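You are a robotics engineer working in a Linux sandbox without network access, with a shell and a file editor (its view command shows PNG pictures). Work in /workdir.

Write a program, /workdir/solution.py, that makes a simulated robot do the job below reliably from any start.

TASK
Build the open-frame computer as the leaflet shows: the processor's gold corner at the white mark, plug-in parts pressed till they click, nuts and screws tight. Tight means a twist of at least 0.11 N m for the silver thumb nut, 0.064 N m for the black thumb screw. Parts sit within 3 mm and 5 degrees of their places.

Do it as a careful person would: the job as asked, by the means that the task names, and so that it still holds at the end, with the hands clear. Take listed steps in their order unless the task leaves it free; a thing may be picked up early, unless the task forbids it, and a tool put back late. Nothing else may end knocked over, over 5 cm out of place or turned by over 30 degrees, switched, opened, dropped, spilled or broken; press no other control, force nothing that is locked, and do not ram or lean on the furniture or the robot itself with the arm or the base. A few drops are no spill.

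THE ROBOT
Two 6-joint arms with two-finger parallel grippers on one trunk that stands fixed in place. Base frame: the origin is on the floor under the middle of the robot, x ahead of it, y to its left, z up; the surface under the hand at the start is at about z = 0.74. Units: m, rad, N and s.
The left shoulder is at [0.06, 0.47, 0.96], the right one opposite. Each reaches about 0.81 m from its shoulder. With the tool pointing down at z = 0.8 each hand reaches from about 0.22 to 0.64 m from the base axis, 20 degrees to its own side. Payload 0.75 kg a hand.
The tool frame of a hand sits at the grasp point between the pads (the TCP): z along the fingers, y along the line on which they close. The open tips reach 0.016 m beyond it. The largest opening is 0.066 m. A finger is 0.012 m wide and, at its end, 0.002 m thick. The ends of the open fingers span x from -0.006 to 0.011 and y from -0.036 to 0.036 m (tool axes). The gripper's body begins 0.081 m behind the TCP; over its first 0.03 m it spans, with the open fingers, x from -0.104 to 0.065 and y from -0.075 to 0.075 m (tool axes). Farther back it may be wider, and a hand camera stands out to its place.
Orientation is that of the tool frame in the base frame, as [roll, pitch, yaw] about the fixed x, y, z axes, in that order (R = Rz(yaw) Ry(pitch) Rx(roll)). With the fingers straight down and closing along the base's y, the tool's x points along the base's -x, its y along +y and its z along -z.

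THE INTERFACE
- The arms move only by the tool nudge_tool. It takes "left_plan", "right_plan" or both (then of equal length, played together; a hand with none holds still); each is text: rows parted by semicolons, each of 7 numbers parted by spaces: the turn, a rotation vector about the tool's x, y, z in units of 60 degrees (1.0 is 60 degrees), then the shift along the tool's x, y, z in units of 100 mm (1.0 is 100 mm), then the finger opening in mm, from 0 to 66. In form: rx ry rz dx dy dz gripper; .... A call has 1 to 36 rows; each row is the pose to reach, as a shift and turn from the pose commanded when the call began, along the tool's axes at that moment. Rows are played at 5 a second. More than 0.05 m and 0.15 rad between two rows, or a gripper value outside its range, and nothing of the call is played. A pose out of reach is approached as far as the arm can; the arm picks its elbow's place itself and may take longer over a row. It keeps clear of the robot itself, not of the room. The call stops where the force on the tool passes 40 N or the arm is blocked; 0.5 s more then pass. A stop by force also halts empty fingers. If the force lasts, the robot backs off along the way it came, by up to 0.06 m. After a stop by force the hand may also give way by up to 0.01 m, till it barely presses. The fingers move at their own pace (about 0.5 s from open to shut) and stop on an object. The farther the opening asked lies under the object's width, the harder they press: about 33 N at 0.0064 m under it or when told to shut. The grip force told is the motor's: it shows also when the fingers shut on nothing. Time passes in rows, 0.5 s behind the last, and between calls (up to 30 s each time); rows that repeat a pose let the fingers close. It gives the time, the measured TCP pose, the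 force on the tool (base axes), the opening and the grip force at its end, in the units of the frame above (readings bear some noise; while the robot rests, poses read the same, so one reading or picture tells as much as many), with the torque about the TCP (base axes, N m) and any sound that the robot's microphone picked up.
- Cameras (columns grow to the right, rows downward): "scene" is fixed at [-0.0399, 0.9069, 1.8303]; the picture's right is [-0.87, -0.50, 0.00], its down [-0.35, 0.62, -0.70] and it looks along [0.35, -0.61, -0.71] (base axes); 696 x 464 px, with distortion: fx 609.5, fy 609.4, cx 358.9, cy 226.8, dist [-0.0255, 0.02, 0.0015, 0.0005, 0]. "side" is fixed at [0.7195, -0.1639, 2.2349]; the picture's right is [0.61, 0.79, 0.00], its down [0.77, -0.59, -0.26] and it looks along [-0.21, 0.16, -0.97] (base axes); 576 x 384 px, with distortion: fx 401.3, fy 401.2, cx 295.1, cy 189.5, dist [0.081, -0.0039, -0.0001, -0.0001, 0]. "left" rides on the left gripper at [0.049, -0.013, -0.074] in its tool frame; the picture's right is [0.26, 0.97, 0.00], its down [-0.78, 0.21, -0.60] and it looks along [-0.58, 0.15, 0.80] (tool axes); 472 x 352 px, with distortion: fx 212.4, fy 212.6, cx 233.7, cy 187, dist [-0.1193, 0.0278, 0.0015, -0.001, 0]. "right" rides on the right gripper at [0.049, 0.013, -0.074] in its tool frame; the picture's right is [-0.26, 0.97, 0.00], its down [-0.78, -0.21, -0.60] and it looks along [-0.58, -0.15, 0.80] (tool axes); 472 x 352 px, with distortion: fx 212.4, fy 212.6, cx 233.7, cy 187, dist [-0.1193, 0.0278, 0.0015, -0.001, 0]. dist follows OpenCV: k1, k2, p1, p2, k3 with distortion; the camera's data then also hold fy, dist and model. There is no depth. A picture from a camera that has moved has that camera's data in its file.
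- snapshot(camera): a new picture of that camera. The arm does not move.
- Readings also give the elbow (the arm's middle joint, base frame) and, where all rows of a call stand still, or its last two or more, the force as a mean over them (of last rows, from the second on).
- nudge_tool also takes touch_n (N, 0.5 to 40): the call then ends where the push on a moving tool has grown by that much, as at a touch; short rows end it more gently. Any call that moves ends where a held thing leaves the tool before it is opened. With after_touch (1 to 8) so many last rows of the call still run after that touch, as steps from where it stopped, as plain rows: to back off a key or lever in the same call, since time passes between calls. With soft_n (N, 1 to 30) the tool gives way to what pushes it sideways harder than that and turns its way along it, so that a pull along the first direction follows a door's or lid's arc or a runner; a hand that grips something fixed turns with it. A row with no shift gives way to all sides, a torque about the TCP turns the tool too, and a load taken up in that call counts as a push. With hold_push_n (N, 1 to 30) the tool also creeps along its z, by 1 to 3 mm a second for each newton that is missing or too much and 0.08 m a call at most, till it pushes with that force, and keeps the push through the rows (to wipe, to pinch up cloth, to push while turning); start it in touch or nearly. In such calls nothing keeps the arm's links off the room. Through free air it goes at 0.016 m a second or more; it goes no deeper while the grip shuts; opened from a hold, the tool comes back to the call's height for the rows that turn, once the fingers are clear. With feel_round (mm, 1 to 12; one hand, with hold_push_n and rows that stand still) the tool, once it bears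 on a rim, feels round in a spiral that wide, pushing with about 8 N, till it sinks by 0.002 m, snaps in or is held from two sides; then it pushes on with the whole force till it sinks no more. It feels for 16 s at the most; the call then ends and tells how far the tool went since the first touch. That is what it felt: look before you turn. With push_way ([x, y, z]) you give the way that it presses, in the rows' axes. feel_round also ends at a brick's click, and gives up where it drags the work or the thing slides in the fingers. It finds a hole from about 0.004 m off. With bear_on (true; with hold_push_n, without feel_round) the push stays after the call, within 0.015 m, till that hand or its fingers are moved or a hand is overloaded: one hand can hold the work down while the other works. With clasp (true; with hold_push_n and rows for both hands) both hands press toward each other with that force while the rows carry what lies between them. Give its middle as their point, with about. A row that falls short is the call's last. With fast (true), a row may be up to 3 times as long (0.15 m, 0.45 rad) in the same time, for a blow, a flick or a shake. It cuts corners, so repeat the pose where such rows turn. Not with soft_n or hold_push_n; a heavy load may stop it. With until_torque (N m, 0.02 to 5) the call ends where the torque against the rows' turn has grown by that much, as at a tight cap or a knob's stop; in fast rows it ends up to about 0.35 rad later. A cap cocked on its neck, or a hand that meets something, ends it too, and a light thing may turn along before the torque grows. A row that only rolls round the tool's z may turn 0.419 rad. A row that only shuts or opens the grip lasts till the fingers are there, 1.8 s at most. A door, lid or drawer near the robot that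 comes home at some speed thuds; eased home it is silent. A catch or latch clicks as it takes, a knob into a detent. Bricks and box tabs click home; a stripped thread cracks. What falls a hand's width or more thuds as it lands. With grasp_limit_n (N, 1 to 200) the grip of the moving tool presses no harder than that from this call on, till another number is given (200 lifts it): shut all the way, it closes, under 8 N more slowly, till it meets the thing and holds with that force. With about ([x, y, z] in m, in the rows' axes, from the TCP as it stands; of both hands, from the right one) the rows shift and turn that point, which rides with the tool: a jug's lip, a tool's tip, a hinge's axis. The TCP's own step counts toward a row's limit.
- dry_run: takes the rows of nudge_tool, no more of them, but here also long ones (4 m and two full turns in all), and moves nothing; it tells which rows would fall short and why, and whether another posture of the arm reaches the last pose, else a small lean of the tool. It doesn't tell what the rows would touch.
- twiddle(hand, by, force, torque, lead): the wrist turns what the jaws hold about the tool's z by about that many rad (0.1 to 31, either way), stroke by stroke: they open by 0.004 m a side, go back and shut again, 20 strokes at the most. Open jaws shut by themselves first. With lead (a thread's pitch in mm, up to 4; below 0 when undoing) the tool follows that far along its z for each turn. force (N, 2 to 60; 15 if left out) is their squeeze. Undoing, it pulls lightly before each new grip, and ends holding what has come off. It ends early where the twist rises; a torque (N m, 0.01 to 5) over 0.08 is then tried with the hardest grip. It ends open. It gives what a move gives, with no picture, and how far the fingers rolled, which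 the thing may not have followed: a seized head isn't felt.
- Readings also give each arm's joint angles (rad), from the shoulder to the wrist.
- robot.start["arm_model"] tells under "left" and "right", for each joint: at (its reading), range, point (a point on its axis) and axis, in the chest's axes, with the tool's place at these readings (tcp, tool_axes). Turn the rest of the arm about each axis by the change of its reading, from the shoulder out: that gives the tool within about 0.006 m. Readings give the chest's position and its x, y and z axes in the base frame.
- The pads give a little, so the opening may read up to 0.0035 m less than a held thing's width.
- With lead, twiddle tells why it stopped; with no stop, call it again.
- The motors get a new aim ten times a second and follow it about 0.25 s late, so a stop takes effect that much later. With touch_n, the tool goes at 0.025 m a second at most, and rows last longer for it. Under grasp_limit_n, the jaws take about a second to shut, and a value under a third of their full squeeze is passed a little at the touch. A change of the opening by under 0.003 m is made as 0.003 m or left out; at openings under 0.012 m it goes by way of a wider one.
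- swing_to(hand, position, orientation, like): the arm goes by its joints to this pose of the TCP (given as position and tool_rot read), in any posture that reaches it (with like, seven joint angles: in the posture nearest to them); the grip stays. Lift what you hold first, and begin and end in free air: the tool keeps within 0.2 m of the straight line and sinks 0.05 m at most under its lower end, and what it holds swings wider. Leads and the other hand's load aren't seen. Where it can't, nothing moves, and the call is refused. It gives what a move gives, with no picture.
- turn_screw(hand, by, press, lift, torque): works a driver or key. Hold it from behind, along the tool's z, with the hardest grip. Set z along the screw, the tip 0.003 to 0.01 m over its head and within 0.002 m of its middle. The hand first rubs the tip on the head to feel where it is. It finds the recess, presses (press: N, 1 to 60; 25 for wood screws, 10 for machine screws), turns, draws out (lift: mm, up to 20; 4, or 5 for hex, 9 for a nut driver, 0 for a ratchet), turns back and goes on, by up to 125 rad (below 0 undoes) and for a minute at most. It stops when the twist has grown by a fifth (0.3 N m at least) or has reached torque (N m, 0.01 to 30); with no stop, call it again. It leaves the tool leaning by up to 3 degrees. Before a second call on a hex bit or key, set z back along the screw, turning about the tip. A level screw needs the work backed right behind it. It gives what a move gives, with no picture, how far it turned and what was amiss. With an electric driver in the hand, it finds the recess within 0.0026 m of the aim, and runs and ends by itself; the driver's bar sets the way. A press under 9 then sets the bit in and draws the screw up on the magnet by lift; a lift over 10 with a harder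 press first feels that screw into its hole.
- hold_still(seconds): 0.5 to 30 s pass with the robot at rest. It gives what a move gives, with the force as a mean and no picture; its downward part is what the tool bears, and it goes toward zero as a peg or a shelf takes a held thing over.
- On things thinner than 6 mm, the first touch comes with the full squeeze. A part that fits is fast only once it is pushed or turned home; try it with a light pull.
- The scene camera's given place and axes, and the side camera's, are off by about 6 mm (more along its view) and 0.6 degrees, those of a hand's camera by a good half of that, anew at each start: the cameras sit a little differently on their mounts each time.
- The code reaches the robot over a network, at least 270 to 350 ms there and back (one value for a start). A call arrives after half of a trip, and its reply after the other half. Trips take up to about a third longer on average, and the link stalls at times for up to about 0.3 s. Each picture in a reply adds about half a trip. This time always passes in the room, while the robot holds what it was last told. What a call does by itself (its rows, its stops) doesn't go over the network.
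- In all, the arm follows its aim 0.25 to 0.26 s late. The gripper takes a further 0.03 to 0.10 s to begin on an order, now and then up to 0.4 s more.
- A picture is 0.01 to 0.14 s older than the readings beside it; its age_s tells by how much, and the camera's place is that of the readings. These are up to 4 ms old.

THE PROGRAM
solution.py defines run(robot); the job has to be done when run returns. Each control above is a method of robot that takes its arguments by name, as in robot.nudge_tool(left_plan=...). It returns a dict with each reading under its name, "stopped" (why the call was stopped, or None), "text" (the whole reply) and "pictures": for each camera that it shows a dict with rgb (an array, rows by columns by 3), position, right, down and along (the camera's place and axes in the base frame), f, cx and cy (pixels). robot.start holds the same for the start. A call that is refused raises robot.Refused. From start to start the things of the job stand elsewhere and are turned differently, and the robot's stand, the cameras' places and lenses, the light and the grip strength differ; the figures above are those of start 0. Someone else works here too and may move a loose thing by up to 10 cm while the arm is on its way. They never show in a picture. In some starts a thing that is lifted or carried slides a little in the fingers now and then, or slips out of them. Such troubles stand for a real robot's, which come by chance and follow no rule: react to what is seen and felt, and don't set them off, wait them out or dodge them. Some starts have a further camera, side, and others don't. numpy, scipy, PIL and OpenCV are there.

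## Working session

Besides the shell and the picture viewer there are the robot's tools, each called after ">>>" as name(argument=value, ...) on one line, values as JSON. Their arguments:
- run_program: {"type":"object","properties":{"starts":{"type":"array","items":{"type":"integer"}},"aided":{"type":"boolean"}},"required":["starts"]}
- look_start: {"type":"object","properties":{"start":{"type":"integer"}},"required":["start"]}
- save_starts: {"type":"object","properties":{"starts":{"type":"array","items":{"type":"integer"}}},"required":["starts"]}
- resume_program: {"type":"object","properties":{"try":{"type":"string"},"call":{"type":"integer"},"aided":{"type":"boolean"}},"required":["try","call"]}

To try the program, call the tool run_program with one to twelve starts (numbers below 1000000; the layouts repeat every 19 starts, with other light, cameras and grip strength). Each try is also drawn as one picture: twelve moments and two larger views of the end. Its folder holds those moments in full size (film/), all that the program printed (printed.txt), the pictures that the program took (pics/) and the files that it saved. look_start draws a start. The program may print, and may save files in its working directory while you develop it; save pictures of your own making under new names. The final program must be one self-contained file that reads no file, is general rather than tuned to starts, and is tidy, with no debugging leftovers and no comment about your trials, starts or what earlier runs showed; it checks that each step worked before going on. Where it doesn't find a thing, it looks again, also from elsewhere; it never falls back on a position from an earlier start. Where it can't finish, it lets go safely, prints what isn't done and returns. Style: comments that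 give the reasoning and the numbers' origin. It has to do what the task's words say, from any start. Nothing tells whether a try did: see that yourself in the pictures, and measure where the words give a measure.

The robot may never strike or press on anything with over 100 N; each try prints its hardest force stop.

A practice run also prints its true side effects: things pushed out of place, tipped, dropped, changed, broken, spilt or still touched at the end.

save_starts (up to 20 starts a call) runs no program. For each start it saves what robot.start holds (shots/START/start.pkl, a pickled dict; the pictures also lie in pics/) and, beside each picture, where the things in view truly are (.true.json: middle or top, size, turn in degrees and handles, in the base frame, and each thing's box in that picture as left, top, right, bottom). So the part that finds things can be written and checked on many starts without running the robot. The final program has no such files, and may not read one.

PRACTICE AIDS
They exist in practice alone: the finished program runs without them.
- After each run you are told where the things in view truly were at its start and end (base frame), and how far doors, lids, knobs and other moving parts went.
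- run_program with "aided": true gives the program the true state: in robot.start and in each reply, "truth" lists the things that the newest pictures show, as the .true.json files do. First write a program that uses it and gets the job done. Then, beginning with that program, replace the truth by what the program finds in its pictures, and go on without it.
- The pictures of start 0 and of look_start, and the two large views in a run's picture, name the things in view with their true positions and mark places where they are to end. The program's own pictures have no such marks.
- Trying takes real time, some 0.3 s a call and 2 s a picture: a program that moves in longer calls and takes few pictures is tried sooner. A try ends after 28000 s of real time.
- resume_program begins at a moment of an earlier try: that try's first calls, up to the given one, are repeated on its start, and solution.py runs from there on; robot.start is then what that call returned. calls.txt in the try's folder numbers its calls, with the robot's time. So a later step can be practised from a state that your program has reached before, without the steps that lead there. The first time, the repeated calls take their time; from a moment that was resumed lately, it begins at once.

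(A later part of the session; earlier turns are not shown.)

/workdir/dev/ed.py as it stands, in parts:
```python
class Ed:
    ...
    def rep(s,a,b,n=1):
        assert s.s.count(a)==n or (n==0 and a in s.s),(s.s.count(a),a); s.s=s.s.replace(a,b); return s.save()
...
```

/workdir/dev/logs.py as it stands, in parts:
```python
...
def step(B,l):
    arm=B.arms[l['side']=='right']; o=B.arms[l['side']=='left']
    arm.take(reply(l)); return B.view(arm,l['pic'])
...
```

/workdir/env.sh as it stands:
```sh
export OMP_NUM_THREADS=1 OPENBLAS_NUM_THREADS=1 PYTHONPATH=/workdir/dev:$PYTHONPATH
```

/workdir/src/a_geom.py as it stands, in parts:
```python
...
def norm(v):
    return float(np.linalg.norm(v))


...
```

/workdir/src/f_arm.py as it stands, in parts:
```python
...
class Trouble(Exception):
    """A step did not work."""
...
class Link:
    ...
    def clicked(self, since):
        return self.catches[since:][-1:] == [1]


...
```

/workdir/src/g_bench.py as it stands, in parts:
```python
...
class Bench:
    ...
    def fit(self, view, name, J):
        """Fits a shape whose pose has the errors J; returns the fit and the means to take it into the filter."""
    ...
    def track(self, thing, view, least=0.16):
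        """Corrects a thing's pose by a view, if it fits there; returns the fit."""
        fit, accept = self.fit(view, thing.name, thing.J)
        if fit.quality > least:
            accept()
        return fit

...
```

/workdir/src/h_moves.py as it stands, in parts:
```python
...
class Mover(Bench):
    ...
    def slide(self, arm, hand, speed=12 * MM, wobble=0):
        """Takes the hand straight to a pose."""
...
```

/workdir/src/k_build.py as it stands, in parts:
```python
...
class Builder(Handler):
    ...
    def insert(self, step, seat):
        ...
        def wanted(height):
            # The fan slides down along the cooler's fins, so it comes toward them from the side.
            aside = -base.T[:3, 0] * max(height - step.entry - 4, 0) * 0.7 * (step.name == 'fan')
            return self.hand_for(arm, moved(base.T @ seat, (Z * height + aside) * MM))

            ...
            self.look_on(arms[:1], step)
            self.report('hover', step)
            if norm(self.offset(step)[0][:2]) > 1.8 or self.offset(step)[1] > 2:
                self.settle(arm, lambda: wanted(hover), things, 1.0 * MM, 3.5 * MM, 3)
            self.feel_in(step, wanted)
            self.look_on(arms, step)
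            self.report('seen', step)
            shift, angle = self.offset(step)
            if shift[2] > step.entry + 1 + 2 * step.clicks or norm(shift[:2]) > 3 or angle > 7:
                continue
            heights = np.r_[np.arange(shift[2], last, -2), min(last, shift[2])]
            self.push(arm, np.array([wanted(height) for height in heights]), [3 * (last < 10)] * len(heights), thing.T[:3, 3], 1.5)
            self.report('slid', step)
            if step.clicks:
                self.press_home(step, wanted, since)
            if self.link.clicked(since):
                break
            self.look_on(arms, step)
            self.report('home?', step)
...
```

```bash
cd /workdir; cat src/h_moves.py src/i_find.py; cat dev/wrap.py dev/x7.py
```

```text
# ----------------------------------------------------------------------------------------------
# Moving about: what is free, a way there, and rows that the soft joints follow closely.
# ----------------------------------------------------------------------------------------------

LIMB = Shape(rod('hand', (0, 0), 38, (-30, 330), sides=8))


@functools.lru_cache(maxsize=8)
def hand_cloud(opening_mm):
    """Points on the hand, each with the room that it needs: the fingertips none, the far parts more."""
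    finger = Shape(FINGER + PAD)
    tip, root = finger.cloud(2.2 * MM), finger.cloud(8 * MM)
    one = np.vstack([tip[tip[:, 2] > 0], root[root[:, 2] <= 0]]) + Y * opening_mm / 2 * MM
    points = np.vstack([one, one * [1, -1, 1], BODY.cloud(22 * MM)])
    return points, np.clip(-points[:, 2] * 0.06, 0, 8 * MM)


def effort(q):
    """A price for a posture: the arm is clumsy with a nearly straight elbow or wrist, and near its limits."""
    leeway = np.minimum(q - Arm.LOW, Arm.HIGH - q)
    return np.where(leeway.min(-1) > 0, np.exp(-np.maximum(leeway, 0) / 0.25) @ [1, 1, 1.5, 1, 1.5, 1], np.inf)


def travel(a, b):
    """About how many seconds lie between two postures."""
    return (np.abs(b - a) * [2.2, 2, 1.6, 1.4, 1.4, 1.4]).max(-1)


class Mover(Bench):
    SAFE = 20 * MM  # the room kept on the way, where the ends allow it: a moving hand strays by a centimetre or more

    def __init__(self, robot):
        super().__init__(robot)
        self.floor = TABLE + 0.15  # nothing on the bench is taller; lowered once the bench has been seen

    def obstacles(self, arm, skip=(), other=True):
        found = [(STAND, np.eye(4))] + [(t.part.shape, t.T) for t in self.things.values() if t.found and t.arm is not arm and t not in skip]
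        if other:
            other = self.other(arm)
            *_, elbow, wrist = other.links(other.q)
            found += [(BODY, other.hand), (fingers(round(other.width / MM)), other.hand),
                      *((LIMB, pose(aligning(Z, b - a), a)) for a, b in ((other.shoulder, elbow), (elbow, wrist)))]
        return found

    def rooms(self, points, needs, obstacles):
        """For the table, the walls and each obstacle: the least gap to each set of points, less what each point needs."""
        count, flat = points.shape[1], points.reshape(-1, 3).astype(np.float32)
        needs, rooms = np.broadcast_to(needs, count), np.full((len(obstacles) + 2, len(points)), Shape.REACH)
        rooms[0] = (points[..., 2] - needs).min(1) - self.floor
        rooms[1] = 0.635 - (np.abs(points[..., 1]) + needs).max(1)  # There may be a wall beyond the ends of the stand.
        for room, (shape, T) in zip(rooms[2:], obstacles):
            corners = apply(T, shape.outline)
            low, high = corners.min(0) - Shape.REACH, corners.max(0) + Shape.REACH
            near = np.nonzero(flat[:, 2] < high[2])[0]
            near = near[((flat[near] > low) & (flat[near] < high)).all(1)]
            if len(near):
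                np.minimum.at(room, near // count, shape.gap(apply(inv(T), flat[near])) - needs[near % count])
        return rooms

    def hand_rooms(self, arm, q, opening, obstacles, load=None):
        """The same for the arm in each of these postures; load is more points that ride with the hand."""
        points, needs = hand_cloud(round(opening / MM))
        if load is not None:
            points, needs = np.vstack([points, load]), np.r_[needs, np.zeros(len(load))]
        hands = arm.hand_at(q)
        points = apply(hands, points)
        nearest = np.argmin(points[..., 0].min(1))
        obstacles = [*obstacles, (KEEP_OFF, hands[nearest] @ inv(arm.fk(q[nearest])))]
        *_, elbow, wrist = arm.links(q)
        forearm = elbow[:, None] + np.linspace(0.3, 1, 8)[:, None] * (wrist - elbow)[:, None]
        # The hand must also miss its own upper arm.
        upper = (elbow - arm.shoulder)[:, None]
        offset = points[:, ::4] - arm.shoulder
        along = np.clip((offset * upper).sum(2, keepdims=True) / arm.UPPER ** 2, 0, 1)
        return np.vstack([np.minimum(self.rooms(points, needs, obstacles), self.rooms(forearm, 0, obstacles) * 3 - 60 * MM),
                          np.linalg.norm(offset - along * upper, axis=2).min(1) - 60 * MM])

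    def path_rooms(self, arm, path):
        if arm.held:
            return self.hand_rooms(arm, path, arm.width, self.obstacles(arm), apply(arm.held.estimate.value, arm.held.part.cloud))
        return self.hand_rooms(arm, path, arm.opening, self.obstacles(arm))

    @staticmethod
    def through(postures, seconds=0.06):
        """Postures close together along straight lines in the joints."""
        return np.vstack([postures[:1]] + [np.linspace(a, b, int(travel(a, b) / seconds) + 2)[1:]
                                           for a, b in zip(postures, postures[1:])])

    def is_free(self, arm, postures, end_rooms, safe):
        """Near its ends a way may come as close to a thing as the end itself does."""
        for seconds in (0.35, 0.06):
            path = self.through(postures, seconds)
            gone = np.r_[0, np.cumsum(travel(path[:-1], path[1:]))]
            gained = np.maximum(np.array([gone, gone[-1] - gone]) - 0.25, 0) * 1.5 * safe
            wanted = np.minimum((end_rooms[..., None] + gained).min(1) - 2 * MM, safe)
            if (self.path_rooms(arm, path) < wanted).any():
                return False
        return True

    def rising(self, arm, q):
        """Postures 2 cm apart that take the hand up: aslant where something is close, and inward as far as the reach calls for."""
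        heights, T = np.arange(0, 0.21, 0.02)[:, None, None], arm.fk(q)
        inward = unit((arm.shoulder - T[:3, 3]) * [1, 1, 0]) * np.arange(0, 0.2, 0.005)[:, None]
        best = None
        for slant in (0 * X, *(rz(np.arange(0, 360, 45)) @ X / 2), *(rz(np.arange(0, 360, 45)) @ X)):
            options = arm.ik(moved(T, Z * heights + slant * np.minimum(heights, 0.06) + inward))
            way = [q, *(np.clip(o[np.argmax(o[:, 2] > arm.LOW[2])], arm.LOW, arm.HIGH) for o in options[1:])]
            rooms = self.path_rooms(arm, self.through(way[:6], 0.06)).min(0, initial=12 * MM)
            if best is None or rooms[1:].min() + rooms.mean() > best[0]:
                best = rooms[1:].min() + rooms.mean(), way
            if (np.diff(rooms) > -0.5 * MM).all():
                break
        return best[1]

    def route(self, arm, goal):
        """Postures to pass on a free way to the goal: straight, else over the top, else by a random detour."""
        end_rooms = self.path_rooms(arm, np.array([arm.q, goal]))
        if self.is_free(arm, [arm.q, goal], end_rooms, self.SAFE):
            return [arm.q, goal]
        ups, downs = self.rising(arm, arm.q), self.rising(arm, goal)
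        ways = [ups[:a + 1] + downs[b::-1] for a, b in itertools.product((0, 2, 4, 6, 10), repeat=2)]
        ways.sort(key=lambda way: travel(np.array(way[:-1]), np.array(way[1:])).sum())
        for a, b in RANDOM.integers(11, size=(40, 2)):
            middle = (ups[a] + downs[b]) / 2 + RANDOM.normal(size=6) * [0.4, 0.3, 0.3, 0.5, 0.4, 0.5]
            ways.append([*ups[:a + 1], np.clip(middle, arm.LOW, arm.HIGH), *downs[b::-1]])
        for safe, way in itertools.product((self.SAFE, self.SAFE / 2, self.SAFE / 4, 0), ways):
            if self.is_free(arm, way, end_rooms, safe):
                return way
        raise Trouble('no free way for the arm')

    def follow(self, arm, path, speeds, wobble=0):
        """Plays a fine path at these speeds (m a row). Each joint is led by its friction in the way that it goes."""
        poses = arm.fk(path)
        shift = np.linalg.norm(np.diff(poses[:, :3, 3], axis=0), axis=1)
        angle = np.linalg.norm(turn_of(poses[1:, :3, :3] @ poses[:-1, :3, :3].swapaxes(1, 2)), axis=1)
        time = np.maximum(np.maximum(shift / speeds, angle / np.minimum(0.11, speeds * 6)), travel(path[:-1], path[1:]) / 0.25)
        time = np.r_[0, np.cumsum(time + 1e-6)]
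        ticks = np.linspace(0, time[-1], int(time[-1]) + 2)
        rows = np.stack([np.interp(ticks, time, joint) for joint in path.T], 1)
        lead = np.tanh(np.diff(rows, axis=0) / 1.5e-3) * np.abs(arm.FRICTION) * 0.75
        rows = [q - arm.sag(q) for q in rows[1:]]
        if wobble:
            rows = arm.wobbling(rows, wobble)
        else:
            rows = [*(rows + lead), rows[-1] + lead[-1], rows[-1]]
        arm.play(rows)

    def go(self, arm, goal, opening=None):
        """To a posture by a free way, slower where there is little room."""
        arm.opening = opening or arm.opening
        path = self.through(self.route(arm, goal))
        self.follow(arm, path, np.clip(self.path_rooms(arm, path).min(0)[1:] * 1.5, 10 * MM, 36 * MM))

    def rise(self, arm):
        self.follow(arm, self.through(self.rising(arm, arm.q)[:3]), 10 * MM)

    def park(self, arm):
        """Folds an arm up over its own end of the bench."""
        goal = np.array([0.0, -0.55, 1.9, 0.0, 1.5, 0.0])
        if travel(arm.q, goal) > 0.1:
            self.go(arm, goal)

    def clear_for(self, arm, *places):
        """Takes the other arm away if it is near these places."""
        other = self.other(arm)
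        if not other.held and min(norm((other.hand[:3, 3] - place)[:2]) for place in places) < 0.33:
            self.park(other)

    def note(self, *words):
        pass

    def slide(self, arm, hand, speed=12 * MM, wobble=0):
        """Takes the hand straight to a pose."""
        step = change(arm.hand, hand)
        shares = np.linspace(0, 1, 3 + int(norm(step[:3]) / (4 * MM) + norm(step[3:]) / 0.03))
        path = arm.joints_for(changed(arm.hand, shares[:, None] * step))
        if arm.leeway(path).min() < -0.15:
            raise Trouble('a straight move is out of reach')
        self.follow(arm, path, speed, wobble)

    def viewpoint(self, arm, target, distance, elevations=(75, 60, 45), points=None, price=None, skip=None, avoid=()):
        """A posture that shows the target in the half of the picture that the fingers leave free."""
        azimuth, elevation, roll = (a.ravel() * DEG for a in np.meshgrid(np.arange(0, 360, 20), elevations, np.arange(0, 360, 20)))
        R = spin(2, azimuth) @ spin(1, np.pi / 2 + elevation) @ spin(2, roll)
        cameras = pose(R @ aligning([0, -0.25, 1], Z), target - R[..., 2] * distance)
        q = arm.joints_for(cameras @ inv(arm.mount.value))
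        cost = effort(q) + 0.3 * travel(arm.q, q) + 0.3 * (elevations[0] * DEG - elevation) + (price(cameras) if price else 0)
        obstacles, best = self.obstacles(arm, [skip]), None
        order = np.argsort(cost)[:np.isfinite(cost).sum()]
        for first in range(0, len(order), 30):
            batch = order[first:first + 30]
            for k in batch[self.hand_rooms(arm, q[batch], arm.OPEN, self.obstacles(arm) + list(avoid)).min(0) > 15 * MM]:
                hidden = 0 if points is None else self.hidden(cameras[k, :3, 3], points, obstacles)
                if best is None or cost[k] + 4 * hidden < best[0]:
                    best = cost[k] + 4 * hidden, q[k]
            if best and (best[0] < cost[batch[-1]] or first > 200):
                break
        if best is None:
            raise Trouble('no place to look from')
        return best[1]

    @staticmethod
    def hidden(eye, points, obstacles):
        """The share of the points that an eye cannot see."""
        covered = np.zeros(len(points), bool)
        for shape, T in obstacles:
            hit, depth, *_ = shape.cast(apply(inv(T), eye), (points - eye) @ T[:3, :3])
            covered[hit[depth < 0.96]] = True
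        return covered.mean()


# ----------------------------------------------------------------------------------------------
# Finding things.
# ----------------------------------------------------------------------------------------------

# Where each part stands in its holder, if it is there.
HOLDERS = {
    'processor': ('left tray', at(-115.4, 55.5, 14.4)), 'heat shield': ('left tray', at(-55, 55, 6)),
    'memory 1': ('left tray', at(-50, -40, 6)), 'memory 2': ('left tray', at(-50, -88, 6)),
    'disk': ('left tray', at(100, -75, 6)), 'socket frame': ('right tray', at(-50, 45, 14)),
    'sound card': ('right tray', at(20.1, -8.2, 7)), 'fan': ('left tray', at(10, 50, 6)),
    'cooler': ('left tray', at(114.5, 50, 6)), 'graphics card': ('right tray', at(90.6, 23.9, 7))}


@functools.cache
def as_sought(name, gone):
    """A tray is plain grey and may be half covered, so it is sought together with the parts that stand in it."""
    if not name.endswith('tray'):
        return PARTS[name]
    solids = PARTS[name].shape.solids
    for other, (holder, T) in list(HOLDERS.items())[:7]:
        if holder == name and other not in gone:
            solids = solids + placed(PARTS[other.rstrip(' 12')].shape.solids, T[:3, 3] / MM)
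    return Part(Shape(solids))


class MAP:
    """A grid over the bench, for maps of heights above the table."""
    LOW, STEP, SHAPE = np.array([0.1, -0.7]), 3 * MM, (300, 467)

    @classmethod
    def cells(cls, points):
        cells = np.clip(np.rint((points[..., :2] - cls.LOW) / cls.STEP), 0, np.subtract(cls.SHAPE, 1)).astype(np.int32)
        return cells[..., 0], cells[..., 1]


def region_round(place, reach):
    """A rectangle round a place, as far as it is on the table and within reach."""
    return np.clip(np.array([place[:2] - reach, place[:2] + reach]), (0.17, -0.6), (0.82, 0.6))


def within(region, place):
    return bool(((place[:2] > region[0]) & (place[:2] < region[1])).all())


def pushed(mm):
    """The doubt about something that may have slid on the table by about so much."""
    return spread(np.array([mm, mm, 0]), np.array([0, 0, mm / 4]))


Guess = collections.namedtuple('Guess', 'merit T belief colour')


class Finder(Mover):
    GOOD = 0.38  # the merit of a right guess is 0.4 to 0.75, that of a wrong one mostly under 0.35

    def evidence(self, views):
        return [Evidence(self.refresh(view)) for view in views]

    def heights(self, skip=None):
        """The height of the known things over each cell of the map."""
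        heights = np.zeros(MAP.SHAPE, np.float32)
        solids = [apply(thing.T, corners) for thing in self.things.values() if thing.found and thing is not skip
                  for corners in thing.part.shape.corners]
        for corners in sorted(solids, key=lambda corners: corners[:, 2].max()):
            cv2.fillConvexPoly(heights, cv2.convexHull(np.column_stack(MAP.cells(corners)[::-1])), corners[:, 2].max() - TABLE)
        return heights

    def map_clutter(self, views):
        """Marks where the pictures show something else than the table or a tray, such as a cable."""
        xy = MAP.LOW + np.moveaxis(np.indices(MAP.SHAPE), 0, -1) * MAP.STEP
        points, odd, seen = np.insert(xy, 2, TABLE, axis=2), 0, 0.1
        for e in self.evidence(views):
            pixels, depth = e.view.project(points)
            sight = e.view.inside(pixels) & (depth > 0.05) & (depth < e.view.lookup(e.depth, pixels) + 15 * MM)
< truncated lines 288-305 >
...e.T @ inv(self.refresh(e.view).T) @ thing.T)[None]) for e in evidence], 0)[:, 0]
        edges = sum(fit.quality * fit.weight for fit in fits) / (sum(fit.weight for fit in fits) + 10)
        merit = edges + 0.06 * gain / (pixels + 30) - (0.1 * self.oddness(thing) if thing.part.loose and lying else 0)
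        guess = Guess(merit, thing.T, self.belief.saved(), gain / (pixels + 30))
        self.belief.restore(before)
        thing.found = False
        return guess

    def guesses(self, thing, evidence, places, count=6):
        """Poses near these places, the best first."""
        part = thing.part
        if part.loose:
            yaws, cov = np.arange(0, 360, 15), spread(0.1 * part.shape.radius / MM + 1.5, 9)
        else:  # These stand flat on the table and roughly face the robot.
            yaws, cov = np.arange(-45, 46, 15), spread(np.array([20, 20, 0.3]), np.array([0.1, 0.1, 5]))
        # A part that has dropped may lie on the board, whose slots and sockets are up to 26 mm high.
        levels = np.clip(cv2.medianBlur(self.heights(), 5)[MAP.cells(places)] - 6 * MM, 0, 20 * MM) * part.loose
        found = sorted((search(part, evidence, place, count, yaws, level) for place, level in zip(places, levels)),
                       key=lambda poses: -poses[0][0])
        found = [[(score, T) for score, T in poses if part.loose or T[0, 0] > 0.6] for poses in found]
        poses = [T for rank, poses in enumerate(found) for _, T in poses[:max(1, count - 3 * rank)]]
        return sorted((self.weigh(thing, evidence, T, cov) for T in poses), key=lambda guess: -guess.merit)

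    def adopt(self, thing, guess, least):
        if guess.merit > least:
            self.belief.restore(guess.belief)
            thing.found = True
        return thing.found

    def in_holder(self, thing):
        holder, local = HOLDERS[thing.name]
        holder = self.things[holder]
        return holder.T @ local, spread(1.2, 1.5), lever(holder.T[:3, :3] @ local[:3, 3]) @ holder.J

    def is_in_holder(self, thing):
        return thing.name in HOLDERS and norm(thing.centre - apply(self.in_holder(thing)[0], thing.part.centre)) < 5 * MM

    def track_fixed(self, thing, view):
        """The frame and the trays only stand on the table. One that is in plain view but does not fit has been pushed along."""
        fit = self.track(thing, view, 0.3)
        if fit.quality < 0.3 and fit.weight > 80:
            before = self.belief.saved()
            self.belief.loosen(thing.estimate, pushed(12))
            again = self.track(thing, view, 0.42)
            self.note('refit', thing.name, fit.quality, fit.weight, again.quality, change(fit.T, again.T)[:3] / MM)
            if again.quality <= 0.42:
                self.belief.restore(before)
                thing.misfits += fit.quality < 0.15
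        elif fit.quality > 0.3:
            thing.misfits = 0

    def glance(self, arm, *things):
        """A picture from where the hand is. The fixed things in it tell where that is; then the named things are fitted."""
        view = self.view(arm)
        for name in ('frame', 'left tray', 'right tray'):
            if self.things[name].found:
                self.track_fixed(self.things[name], view)
        view.fits = [(self.track_held if thing.arm else self.track)(thing, view) for thing in things]
        return view

    def look(self, target, distance, elevations=(75, 60, 45), points=None, earlier=(), arms=None, skip=None):
        """Looks at a place with the hand that is better placed, and from another side than in the earlier views."""
        def price(cameras):
            ways = -cameras[:, :3, 2]
            return sum(2.5 * np.exp((ways @ -view.T[:3, 2] - 1) / 0.12) for view in earlier)

        arms = arms or sorted(self.arms, key=lambda arm: norm(arm.shoulder - target))
        for arm, farther in itertools.product(arms, (0, 0.04, 0.1)):
            if not arm.held:
                with contextlib.suppress(Trouble):
                    self.clear_for(arm, target)
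                    self.go(arm, self.viewpoint(arm, target, distance + farther, elevations, points, price, skip), arm.OPEN)
                    return self.glance(arm)
        raise Trouble('no place to look from')

    def seek(self, thing, region, views=()):
        """Finds a loose thing: from afar, then from near by and from other sides until one pose clearly wins."""
        thing.found, views, part = False, list(views), thing.part
        distance = np.clip(0.115 + 1.5 * part.shape.radius, 0, 0.27)
        low, high = np.array(region)
        spots = (low + (high - low) * share for share in itertools.cycle([(0.5, 0.5), (0.3, 0.8), (0.7, 0.2), (0.3, 0.2), (0.7, 0.8)]))
        for attempt in range(11):
            guesses, near = [], []
            if views:
                evidence = self.evidence(views[-4:])
                guesses = self.guesses(thing, evidence, seeds(part.shape, evidence, region, 3 if part.shape.radius > 0.03 else 5))
            if guesses:
                best = guesses[0]
                middle = apply(best.T, part.shape.centre)
                near = [view for view in views if hasattr(view, 'aim') and norm(view.aim - middle) < 0.02 + part.shape.radius / 2]
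                rival = max((g.merit for g in guesses if apart(part, g.T, best.T) > 0.45), default=0)
                self.note('seek', thing.name, attempt, best.merit, rival, len(near), middle, best.T[2, :3])
                if near and best.merit - rival > (0.12, 0.06, 0)[min(len(near), 3) - 1] and self.adopt(thing, best, self.GOOD - 0.02 * len(near)):
                    return
            if guesses and best.merit > 0.2 and len(near) < 3:
                # While the hand goes there, the guess stands in as an obstacle.
                self.put(thing, best.T, spread(5, 5))
                points = apply(best.T, part.cloud[::7])
                views.append(self.look(middle, distance, points=points[points[:, 2] > middle[2]], earlier=near, skip=thing))
                views[-1].aim, thing.found = middle, False
            else:
                views.append(self.look(np.r_[next(spots), TABLE], 0.27, (80, 65), earlier=views[-2:]))
        raise Trouble(f'the {thing.kind} was not found')

    def find_fixed(self, name, region, views, least):
        thing = self.things[name]
        for attempt in range(4):
            evidence = self.evidence(views[-4:])
            thing.part = as_sought(name, tuple(other for other in HOLDERS if self.things[other].found))
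            guesses = self.guesses(thing, evidence, seeds(thing.part.shape, evidence, region, 2), 5)
            thing.part = PARTS[name]
            if guesses and self.adopt(thing, guesses[0], least):
                return
            views.append(self.look(np.r_[np.mean(region, 0), TABLE], 0.36, (70, 55), earlier=views[-2:]))
        raise Trouble(f'the {name} was not found')

    def check_trays(self):
        """A tray that the pictures no longer show in its place is sought anew. What stood in it has gone along."""
        for tray in (self.things[name] for name in ('left tray', 'right tray') if self.things[name].misfits >= 2):
            view = self.look(tray.centre, 0.33, (80, 70))
            if tray.misfits:
                inside = [thing for name, thing in self.things.items() if HOLDERS.get(name, [None])[0] == tray.name
                          and thing.found and norm(change(thing.T, self.in_holder(thing)[0])[:3]) < 15 * MM]
                for thing in (tray, *inside):
                    thing.found = False
                before = tray.T
                with contextlib.suppress(Trouble):
                    self.find_fixed(tray.name, region_round(tray.centre, 0.13), [view], 0.42)
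                self.note('TRAY', tray.found, change(before, tray.T) / np.repeat([MM, DEG], 3))
                tray.found, tray.misfits = True, 0
                for thing in inside:
                    self.put(thing, *self.in_holder(thing))


# ---- development wrapper ----
import pickle, os, time, traceback, glob, json
START = int(os.getcwd().split('start')[-1].split('_')[0]) if 'start' in os.getcwd() else -1
def fmt(w):
    if isinstance(w, (float, np.floating)): return '%.3g' % w
    if isinstance(w, (list, tuple, np.ndarray)): return '[' + ' '.join(fmt(x) if not isinstance(x, (float, np.floating)) else '%g' % round(float(x), 3 if np.abs(np.array(w, float)).max() < 1 else 1) for x in w) + ']'
    return str(w)
class Tap:
    def __init__(s, robot):
        s.robot, s.start, s.n, s.t = robot, robot.start, 0, robot.start['t']
        s.log = open('log.txt', 'w'); s.calls = open('calls.pkl', 'wb'); s.Refused = getattr(robot, 'Refused', Exception); s.truth = {}
    cap = 1e9
    def __getattr__(s, name):
        def call(**kw):
            if s.t > getattr(s, 'cap', 1e9): s.cap = 1e9; raise TimeoutError('step cap')
            r = getattr(s.robot, name)(**kw); s.n += 1; s.t = r.get('t') or s.t; s.last = r
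            for t in r.get('truth') or []:
                if isinstance(t, dict): s.truth.setdefault(t['name'], []).append((s.t, t))
            extra = [l for l in r.get('text', '').split('\n') if l and not l.startswith(('t:', 'left', 'right', 'chest', 'stops so far'))]
            if name != 'snapshot' and (extra or r.get('stopped')): s.say('  *', name, r.get('stopped'), ' / '.join(extra)[:400])
            pickle.dump((s.n, name, kw, {k: v for k, v in r.items() if k != 'pictures'}), s.calls); s.calls.flush()
            return r
        return call
    def say(s, *w): s.log.write('%d %.0f ' % (s.n, s.t) + ' '.join(fmt(x) for x in w) + '\n'); s.log.flush()
def snapshot_state(B):
    return dict(catches=list(B.link.catches), slips=B.link.slips, belief=B.belief.saved(), floor=B.floor, clutter=np.packbits(B.clutter > 0) if hasattr(B, 'clutter') else None, things={k: (t.found, t.arm and t.arm.side, {'_base': t.base and t.base.name} | {a: b for a, b in vars(t).items() if a not in ('estimate', 'arm', 'found', 'part', 'base')}) for k, t in B.things.items()},
                arms=[{a: b for a, b in vars(arm).items() if isinstance(b, (np.ndarray, float, int))} for arm in B.arms])
def restore_state(B, st):
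    B.belief.restore(st['belief']); B.floor = st['floor']; B.link.catches = list(st.get('catches', [])); B.link.slips = st.get('slips', 0)
    if st.get('clutter') is not None: B.clutter = np.unpackbits(st['clutter'])[:np.prod(MAP.SHAPE)].reshape(MAP.SHAPE).astype(np.float32)
    for arm, d in zip(B.arms, st['arms']): vars(arm).update(d); arm.held = None
    for k, (f, side, d) in st['things'].items():
        t = B.things[k]; vars(t).update(d); t.found = f; t.arm = side and B.arms[side == 'right']
        t.base = B.things.get(d.get('_base')); vars(t).pop('_base', None)
        if t.arm: t.arm.held = t
def make(cls, robot):
    tap = Tap(robot); resumed = robot.start['t'] > 0; os.makedirs('/workdir/states', exist_ok=True)
    if resumed: tap.start = pickle.load(open(f'/workdir/shots/{START % 19}/start.pkl', 'rb'))
    class Dev(cls):
        def note(s, *w): tap.say(*w)
        def view(s, arm, picture=None):
            picture = picture or s.link.call('snapshot', camera=arm.side)['pictures'][arm.side]
            pickle.dump(dict(n=tap.n, side=arm.side, pic=picture, state=snapshot_state(s)), views); views.flush()
            return super().view(arm, picture)
        def mark(s, label):
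            s.fingers_to(s.arms[0], s.arms[0].opening, 1)
            pickle.dump((label, snapshot_state(s)), open(f'/workdir/states/{START}_{tap.t:.1f}.pkl', 'wb')); tap.say('MARK', label)
    views = open('views.pkl', 'wb'); B = Dev(tap); B.label = None; B.tap = tap
    if resumed:
        f = min(glob.glob(f'/workdir/states/{START}_*.pkl'), key=lambda f: abs(float(f.split('_')[-1][:-4]) - robot.start['t']))
        B.label, st = pickle.load(open(f, 'rb')); restore_state(B, st); tap.say('resumed', f, B.label)
        for arm in B.arms: arm.reply = robot.start
    return B
def small_truth(B, kind):
    ts = [t for f in glob.glob(f'/workdir/shots/{START % 19}/pics/*.true.json') for t in json.load(open(f))['things'] if 'thumb ' + kind in t['name']]
    ts = list({tuple(t['centre']): t for t in ts}.values())
    new = [(tt, t) for k, v in B.tap.truth.items() if 'thumb ' + kind in k for tt, t in v]
    if new:
        last = max(tt for tt, t in new); now = [t for tt, t in new if tt == last]
        if len(now) == 2: ts = now
        else:
            B.known = getattr(B, 'known', {}); old = B.known.get(kind, ts)
            k = int(np.argmin([norm(np.array(o['centre']) - now[0]['centre']) for o in old])); ts = [now[0], old[1 - k]]
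        B.known = {**getattr(B, 'known', {}), kind: ts}
    return sorted((t for t in ts if abs(t['centre'][1] - B.things['frame'].T[1, 3]) > .13 and t['centre'][2] < .78), key=lambda t: (t['tilt'], t['centre'][1]))
def tell(B, word):
    for k, v in B.tap.truth.items():
        if word in k:
            for tt, t in v[-2:]:
                if tt == v[-1][0]: B.note('   truth', k, tt, t['centre'], t['yaw'], t['tilt'], t['foot_top_z'])
def self_shift(B):
    t = [v for k, v in B.tap.truth.items() if k == 'card holder'][0][-1][1]
    return np.r_[B.things['right tray'].T[:2, 3] - t['centre'][:2], 0]
class X7(Builder):
    def report(B, word, step):
        super().report(word, step)
        if word in ('let go', 'DONE'): tell(B, step.name.rstrip(' 12').replace('heat ', ''))
    def shove(B, thing, leg):
        tell(B, thing.kind); super().shove(thing, leg); B.glance(leg.arm); tell(B, thing.kind)
SKIP = json.load(open('/workdir/dev/skip.json'))
def run(robot):
    B = make(X7, robot); t0 = time.time(); failed = []
    try:
        if not B.label: B.survey(); B.mark('surveyed')
    except Exception as e:
        B.note('FAILED survey', traceback.format_exc()[-700:]); return
    B.note('not found', [k for k, t in B.things.items() if not t.found])
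    names = [s.name for s in STEPS]
    for step in STEPS[names.index(B.label) + 1 if B.label in names else 0:]:
        if str(START) in SKIP and not any(w in step.name for w in SKIP[str(START)].split()): continue
        if step.base in failed: continue
        B.note('STEP', step.name); t1 = B.tap.t; B.tap.cap = t1 + SKIP.get('cap', 700)
        try: B.install(step)
        except Exception as e:
            B.note('FAILED', step.name, repr(e)[:150] if isinstance(e, Trouble) else traceback.format_exc()[-900:]); failed.append(step.name)
            try:
                if not isinstance(e, Trouble): B.recover(B.things[step.name])
                B.finish()
            except Exception as e: B.note('FAILED finish', traceback.format_exc()[-900:]); break
            if len(failed) > 2: break
        B.tap.cap = 1e9; B.mark(step.name); B.note('TOOK', step.name, B.tap.t - t1, 'real', time.time() - t0, 'cpu', time.process_time())
    B.note('END', failed, B.link.catches); B.finish(); print('failed:', failed)
```

```bash
cd /workdir; grep -n "STEP memory 2" runs/030_start176/log.txt; awk '/STEP memory 2/{f=1} f{print; n++} n>62{exit}' runs/030_start176/log.txt | cut -c1-170
```

```text
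352:461 1197 STEP memory 2
461 1197 STEP memory 2
461 1197 LEG memory 2 left 1.14 True [-0.13 0.003 -0.992] [0.132 0.001 -0.991] [0.361 0.006 0.76] [-0.001 -0.001 1] True 
464 1209 confirm memory 2 0.324
466 1213 fits [[0.3 376.4]]
466 1213 settle [-0.1 0 2.7] [-0.77 -0.739 0.16]
468 1216 fits [[0.3 353.4]]
468 1216 settle [-2 -2.9 0.9] [-0.011 0.02 -0.165]
470 1219 fits [[0.4 341.1]]
470 1219 settle [1.3 0.2 2.2] [-0.509 -0.737 -0.059]
471 1222 settle [0.9 -0.5 2.8] [-0.323 -0.412 0.064]
472 1224 shut 6 7
474 1226 lifted 6 [-3.3 1 -0.3 -0 -8.7 0.7]
478 1242 looked [[0.4 218.8] [0.4 297.2]]
478 1242 over [3.9 -1.4 39.5] [-3 -9.9 0.7] [0.2 0.4 -1.1] 6
480 1246 fits [[0.4 330.4]]
480 1246 settle [2.6 2.6 -7.1] [0.627 0.259 0.079]
482 1250 fits [[0.4 341.2]]
482 1250 settle [-1.8 1.7 -1.4] [0.178 0.06 0.002]
484 1253 fits [[0.3 342.3]]
484 1253 settle [-1 -1.4 7.8] [-0.18 -0.448 0.024]
486 1256 fits [[0.4 343]]
486 1256 settle [-1.8 -2.2 3.6] [-0.196 -0.167 -0.186]
487 1256 refit frame 0.286 442 0.345 [-1.3 -7 0.3]
487 1256 looked [[0.5 149.5]]
487 1256 hover [0.9 2.4 13.4] [0.241 0.194 0.166] [-0.3 0.9 -2.3] 6
489 1260 fits [[0.3 345.7]]
489 1260 settle [-1.4 -1.2 2.8] [-0.151 -0.32 -0.245]
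490 1263 settle [0.8 -1.2 4.4] [0.031 -0.043 -0.01]
492 1265 fits [[0.4 344.6]]
492 1265 settle [-1.7 1.3 -2.5] [0.143 0.195 0.13]
493 1269 down [-1.6 2.8 4.8] [0.762 0.418 0.062] [-5.8 9.4 0.7] 6
494 1274 ring [-1.8 2.5 0.4] [0.757 0.543 -0.073] [-4.5 7.1 0.1] 6
495 1278 ring [1.1 2.1 -3.1] [0.871 0.376 -0.066] [2 -1.1 2.1] 6
496 1283 ring [1.5 2.1 -3.4] [0.749 0.148 0.022] [-6.9 13.7 3] 6
497 1288 ring [1.7 1.9 -3.6] [1.1 0.1 0.2] [-4.5 9 6] 6
498 1288 refit frame 0.132 426 0.331 [-2.7 -10.9 -0.2]
499 1288 looked [[0.5 129.9] [0.3 349.2]]
499 1288 seen [0.8 2 -4.5] [1.1 -0.2 -0.1] [-4.5 9 6] 6
500 1292 slid [0.9 2 -4.5] [0.657 -0.176 0.11] [7.4 -10.5 2.7] 6
501 1294 press 6 [0.7 1.9 3] [-0.8 3.2 9.6]
502 1296 press 9.5 [0.8 1.9 2.7] [-3.3 7.3 16.1]
503 1298 press 13 [0.8 1.9 2.6] [4.6 -4.9 21.2]
505 1307 rocked [-1.5 6.6 -5.7] [1.2 0.1 -0.1] [-3.4 5.8 17.2] 6
506 1310 press 6 [-1.1 4.3 3] [-6.9 11.2 10.8]
508 1312 refit frame 0.132 426 0.332 [-3 -9 -0.3]
509 1312 looked [[0.5 124.1] [0.4 284.7]]
509 1312 home? [-2.6 5.3 -3.7] [0.82 0.303 -0.002] [-0.6 2.1 -1.1] 6
511 1316 fits [[0.3 350.4]]
511 1316 settle [0.3 -1.3 -2.9] [-0.106 -0.116 -0.278]
512 1319 settle [-1.2 0.9 -1.3] [0.286 0.222 0.072]
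514 1322 fits [[0.4 350.3]]
514 1322 settle [-0.9 1.7 2.1] [-0.147 -0.217 0.069]
515 1325 settle [-1.5 0.1 4.5] [-0.148 -0.117 0.214]
516 1325 refit frame 0.125 424 0.317 [-3 -10.8 -0.4]
516 1325 looked [[0.5 151.7]]
516 1325 hover [1.8 0.1 13.9] [0.177 -0.289 -0.313] [5.8 -8.8 -2] 6
517 1328 down [-1.2 2.7 3.7] [0.703 0.362 -0.017] [-8.2 13.5 1.7] 6
518 1333 ring [-2.4 3.2 -2.8] [0.914 0.433 -0.087] [-5.8 10.6 0.2] 6
519 1338 ring [-0.8 1.7 -4.6] [0.685 0.205 -0.119] [-6.9 11.3 3] 6
520 1343 ring [-0.5 1.4 -4.8] [0.962 0.37 0.103] [-7 12.3 9.2] 6
521 1348 ring [-0.3 1.6 -4.9] [1.4 0.4 0] [-6.9 10.7 7.7] 6
522 1348 refit frame 0.128 427 0.368 [-3.2 -4.2 -0.3]
523 1348 looked [[0.5 122.3] [0.3 348.1]]
```

```bash
cd /workdir; sed -n 62,84p src/i_find.py
```

```text
        """The height of the known things over each cell of the map."""
        heights = np.zeros(MAP.SHAPE, np.float32)
        solids = [apply(thing.T, corners) for thing in self.things.values() if thing.found and thing is not skip
                  for corners in thing.part.shape.corners]
        for corners in sorted(solids, key=lambda corners: corners[:, 2].max()):
            cv2.fillConvexPoly(heights, cv2.convexHull(np.column_stack(MAP.cells(corners)[::-1])), corners[:, 2].max() - TABLE)
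        return heights

    def map_clutter(self, views):
        """Marks where the pictures show something else than the table or a tray, such as a cable."""
        xy = MAP.LOW + np.moveaxis(np.indices(MAP.SHAPE), 0, -1) * MAP.STEP
        points, odd, seen = np.insert(xy, 2, TABLE, axis=2), 0, 0.1
        for e in self.evidence(views):
            pixels, depth = e.view.project(points)
            sight = e.view.inside(pixels) & (depth > 0.05) & (depth < e.view.lookup(e.depth, pixels) + 15 * MM)
            odd, seen = odd + sight * (e.view.lookup(e.known - e.anything, pixels) < -2), seen + sight
        self.clutter = (cv2.blur(odd / seen, (3, 3)) > 0.4).astype(np.float32)

    def oddness(self, thing):
        """From 0 to 2: how far a loose thing is from lying as it can, and how deep it is in something else."""
        tilt = np.arccos(np.clip((thing.part.rests @ (thing.T @ thing.part.likes)[:, 2, :3].T).max(), -1, 1))
        points = apply(thing.T, thing.part.cloud)
        gaps = [points[:, 2] - TABLE, *(t.part.shape.gap(apply(inv(t.T), points))
```

```bash
cd /workdir/dev; . ../env.sh; python3 - <<'E'
from ed import Ed
e=Ed('i_find.py')
e.rep("""            again = self.track(thing, view, 0.42)
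""","""            least = np.clip(2 * fit.quality, 0.3, 0.42)
            again = self.track(thing, view, least)
""")
e.rep("if again.quality <= 0.42:","if again.quality <= least:")
e=Ed('k_build.py')
e.rep("""            if shift[2] > step.entry + 1 + 2 * step.clicks or norm(shift[:2]) > 3 or angle > 7:
                continue
""","""            if shift[2] < -3 and step.clicks and not self.link.clicked(since):  # Nothing gets that deep without a click.
                self.slide(arm, wanted(step.entry + 27))
                raise Trouble(f'the {thing.kind} has gone down beside its place')
            if shift[2] > step.entry + 1 + 2 * step.clicks or norm(shift[:2]) > 3 or angle > 7:
                continue
""")
E
cat ed.py; grep -n "beside its place" ../src/k_build.py; grep -n "least" ../src/i_find.py; cd ..; cat runs/030_start1*/log.txt | grep " seen " | awk '{gsub(/[\[\]]/,""); if ($6 < -1.5) print}' | head -30
```

```text
class Ed:
    def __init__(s,p): s.p=p if '/' in p else '/workdir/src/'+p; s.s=open(s.p).read()
    def rep(s,a,b,n=1):
        assert s.s.count(a)==n or (n==0 and a in s.s),(s.s.count(a),a); s.s=s.s.replace(a,b); return s.save()
    def cut(s,a,b,new):
        i=s.s.index(a); j=s.s.index(b,i) if b else len(s.s); s.s=s.s[:i]+new+s.s[j:]; return s.save()
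    def save(s): open(s.p,'w').write(s.s); return s
158:                raise Trouble(f'the {thing.kind} has gone down beside its place')
117:    def adopt(self, thing, guess, least):
118:        if guess.merit > least:
137:            least = np.clip(2 * fit.quality, 0.3, 0.42)
138:            again = self.track(thing, view, least)
140:            if again.quality <= least:
199:    def find_fixed(self, name, region, views, least):
206:            if guesses and self.adopt(thing, guesses[0], least):
60 179 seen 0.2 0.5 -2.3 0.3 -3.8 -0.1 -7.2 11 2 32.9
65 201 seen -0.6 0 -2.4 -0.498 0.236 -0.036 -4.1 7.4 3.3 32.7
318 900 seen -0.3 0.1 -1.6 -0.069 -0.2 0.353 -2.2 2.3 2.4 21.1
57 191 seen -0.5 0.4 -2.8 -1.6 0.5 0.1 -4.3 5.8 0.2 32.8
334 931 seen -0 -1.4 -3.1 1.3 -0.5 0 -6.3 8.7 1 21.1
499 1288 seen 0.8 2 -4.5 1.1 -0.2 -0.1 -4.5 9 6 6
523 1348 seen -0.3 1.8 -4.8 1.1 -0.2 -0.1 -6.9 10.7 7.7 6
551 1421 seen 1.1 1.7 -4.8 0.605 -0.229 -0.112 -5 10.2 3.4 6
575 1480 seen 0.8 1.6 -5.1 0.979 -0.156 -0.098 3.3 -4.7 6.3 6
599 1529 seen 0.7 1.4 -2.5 0.758 -0.049 -0.121 1.9 -1.3 0.3 6
637 1628 seen -0.4 1.2 -4.3 0.425 0.254 -0.055 -3.3 5.4 1.1 6
681 1746 seen -1.5 1.3 -4.9 1.5 0.4 -0 2.8 -4.3 11.1 6
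950 2381 seen -0.7 -0.5 -2.7 -0.135 0.393 0.14 3.3 2.2 1.4 15.1
59 178 seen -0.2 -0 -1.6 1.3 0.4 0.1 3.8 -4.9 1.4 32.8
55 160 seen -0.1 0.4 -2.7 3.8 0.3 0.2 0.4 1.9 4.6 32.9
```

```bash
cd /workdir; cat runs/030_start1*/log.txt | grep "refit" | awk '{gsub(/[\[\]]/,""); t=2*$5; if (t<0.3) t=0.3; if (t>0.42) t=0.42; if ($7>t && $7<=0.42) print}' | head -60; cat runs/030_start1*/log.txt | grep -c refit
```

```text
56 191 refit frame 0.119 544 0.316 -2.7 -2.4 -0.7
59 196 refit frame 0.116 546 0.301 -2.9 -2.7 -0.5
498 1288 refit frame 0.132 426 0.331 -2.7 -10.9 -0.2
508 1312 refit frame 0.132 426 0.332 -3 -9 -0.3
516 1325 refit frame 0.125 424 0.317 -3 -10.8 -0.4
522 1348 refit frame 0.128 427 0.368 -3.2 -4.2 -0.3
537 1387 refit frame 0.127 428 0.355 -3.1 -5.8 -0.3
544 1398 refit frame 0.118 425 0.349 -3.2 -5.1 -0.3
550 1421 refit frame 0.124 427 0.36 -3.2 -4.7 -0.3
560 1444 refit frame 0.123 428 0.359 -3.2 -5 -0.3
568 1457 refit frame 0.117 430 0.346 -3.2 -5.3 -0.3
574 1480 refit frame 0.126 426 0.357 -3.1 -6.3 -0.3
584 1504 refit frame 0.125 426 0.352 -3.1 -7.2 -0.3
593 1517 refit frame 0.114 430 0.341 -3.2 -6.9 -0.3
598 1529 refit frame 0.116 426 0.342 -3.1 -7.8 -0.3
627 1607 refit frame 0.119 428 0.353 -3.1 -7.6 -0.3
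632 1615 refit frame 0.113 426 0.335 -3.1 -8 -0.3
636 1628 refit frame 0.119 430 0.341 -3.1 -8 -0.3
665 1708 refit frame 0.121 430 0.34 -3.1 -8.3 -0.3
672 1719 refit frame 0.113 426 0.333 -3.1 -7.9 -0.3
680 1746 refit frame 0.122 426 0.345 -3 -8.8 -0.3
709 1825 refit frame 0.117 431 0.347 -3.1 -8.6 -0.3
714 1832 refit frame 0.119 434 0.339 -2.8 -8.2 -0.3
949 2381 refit frame 0.187 482 0.398 -2.1 1.3 -0.8
43 151 refit frame 0.0896 557 0.324 9.6 23.6 2.5
404
```

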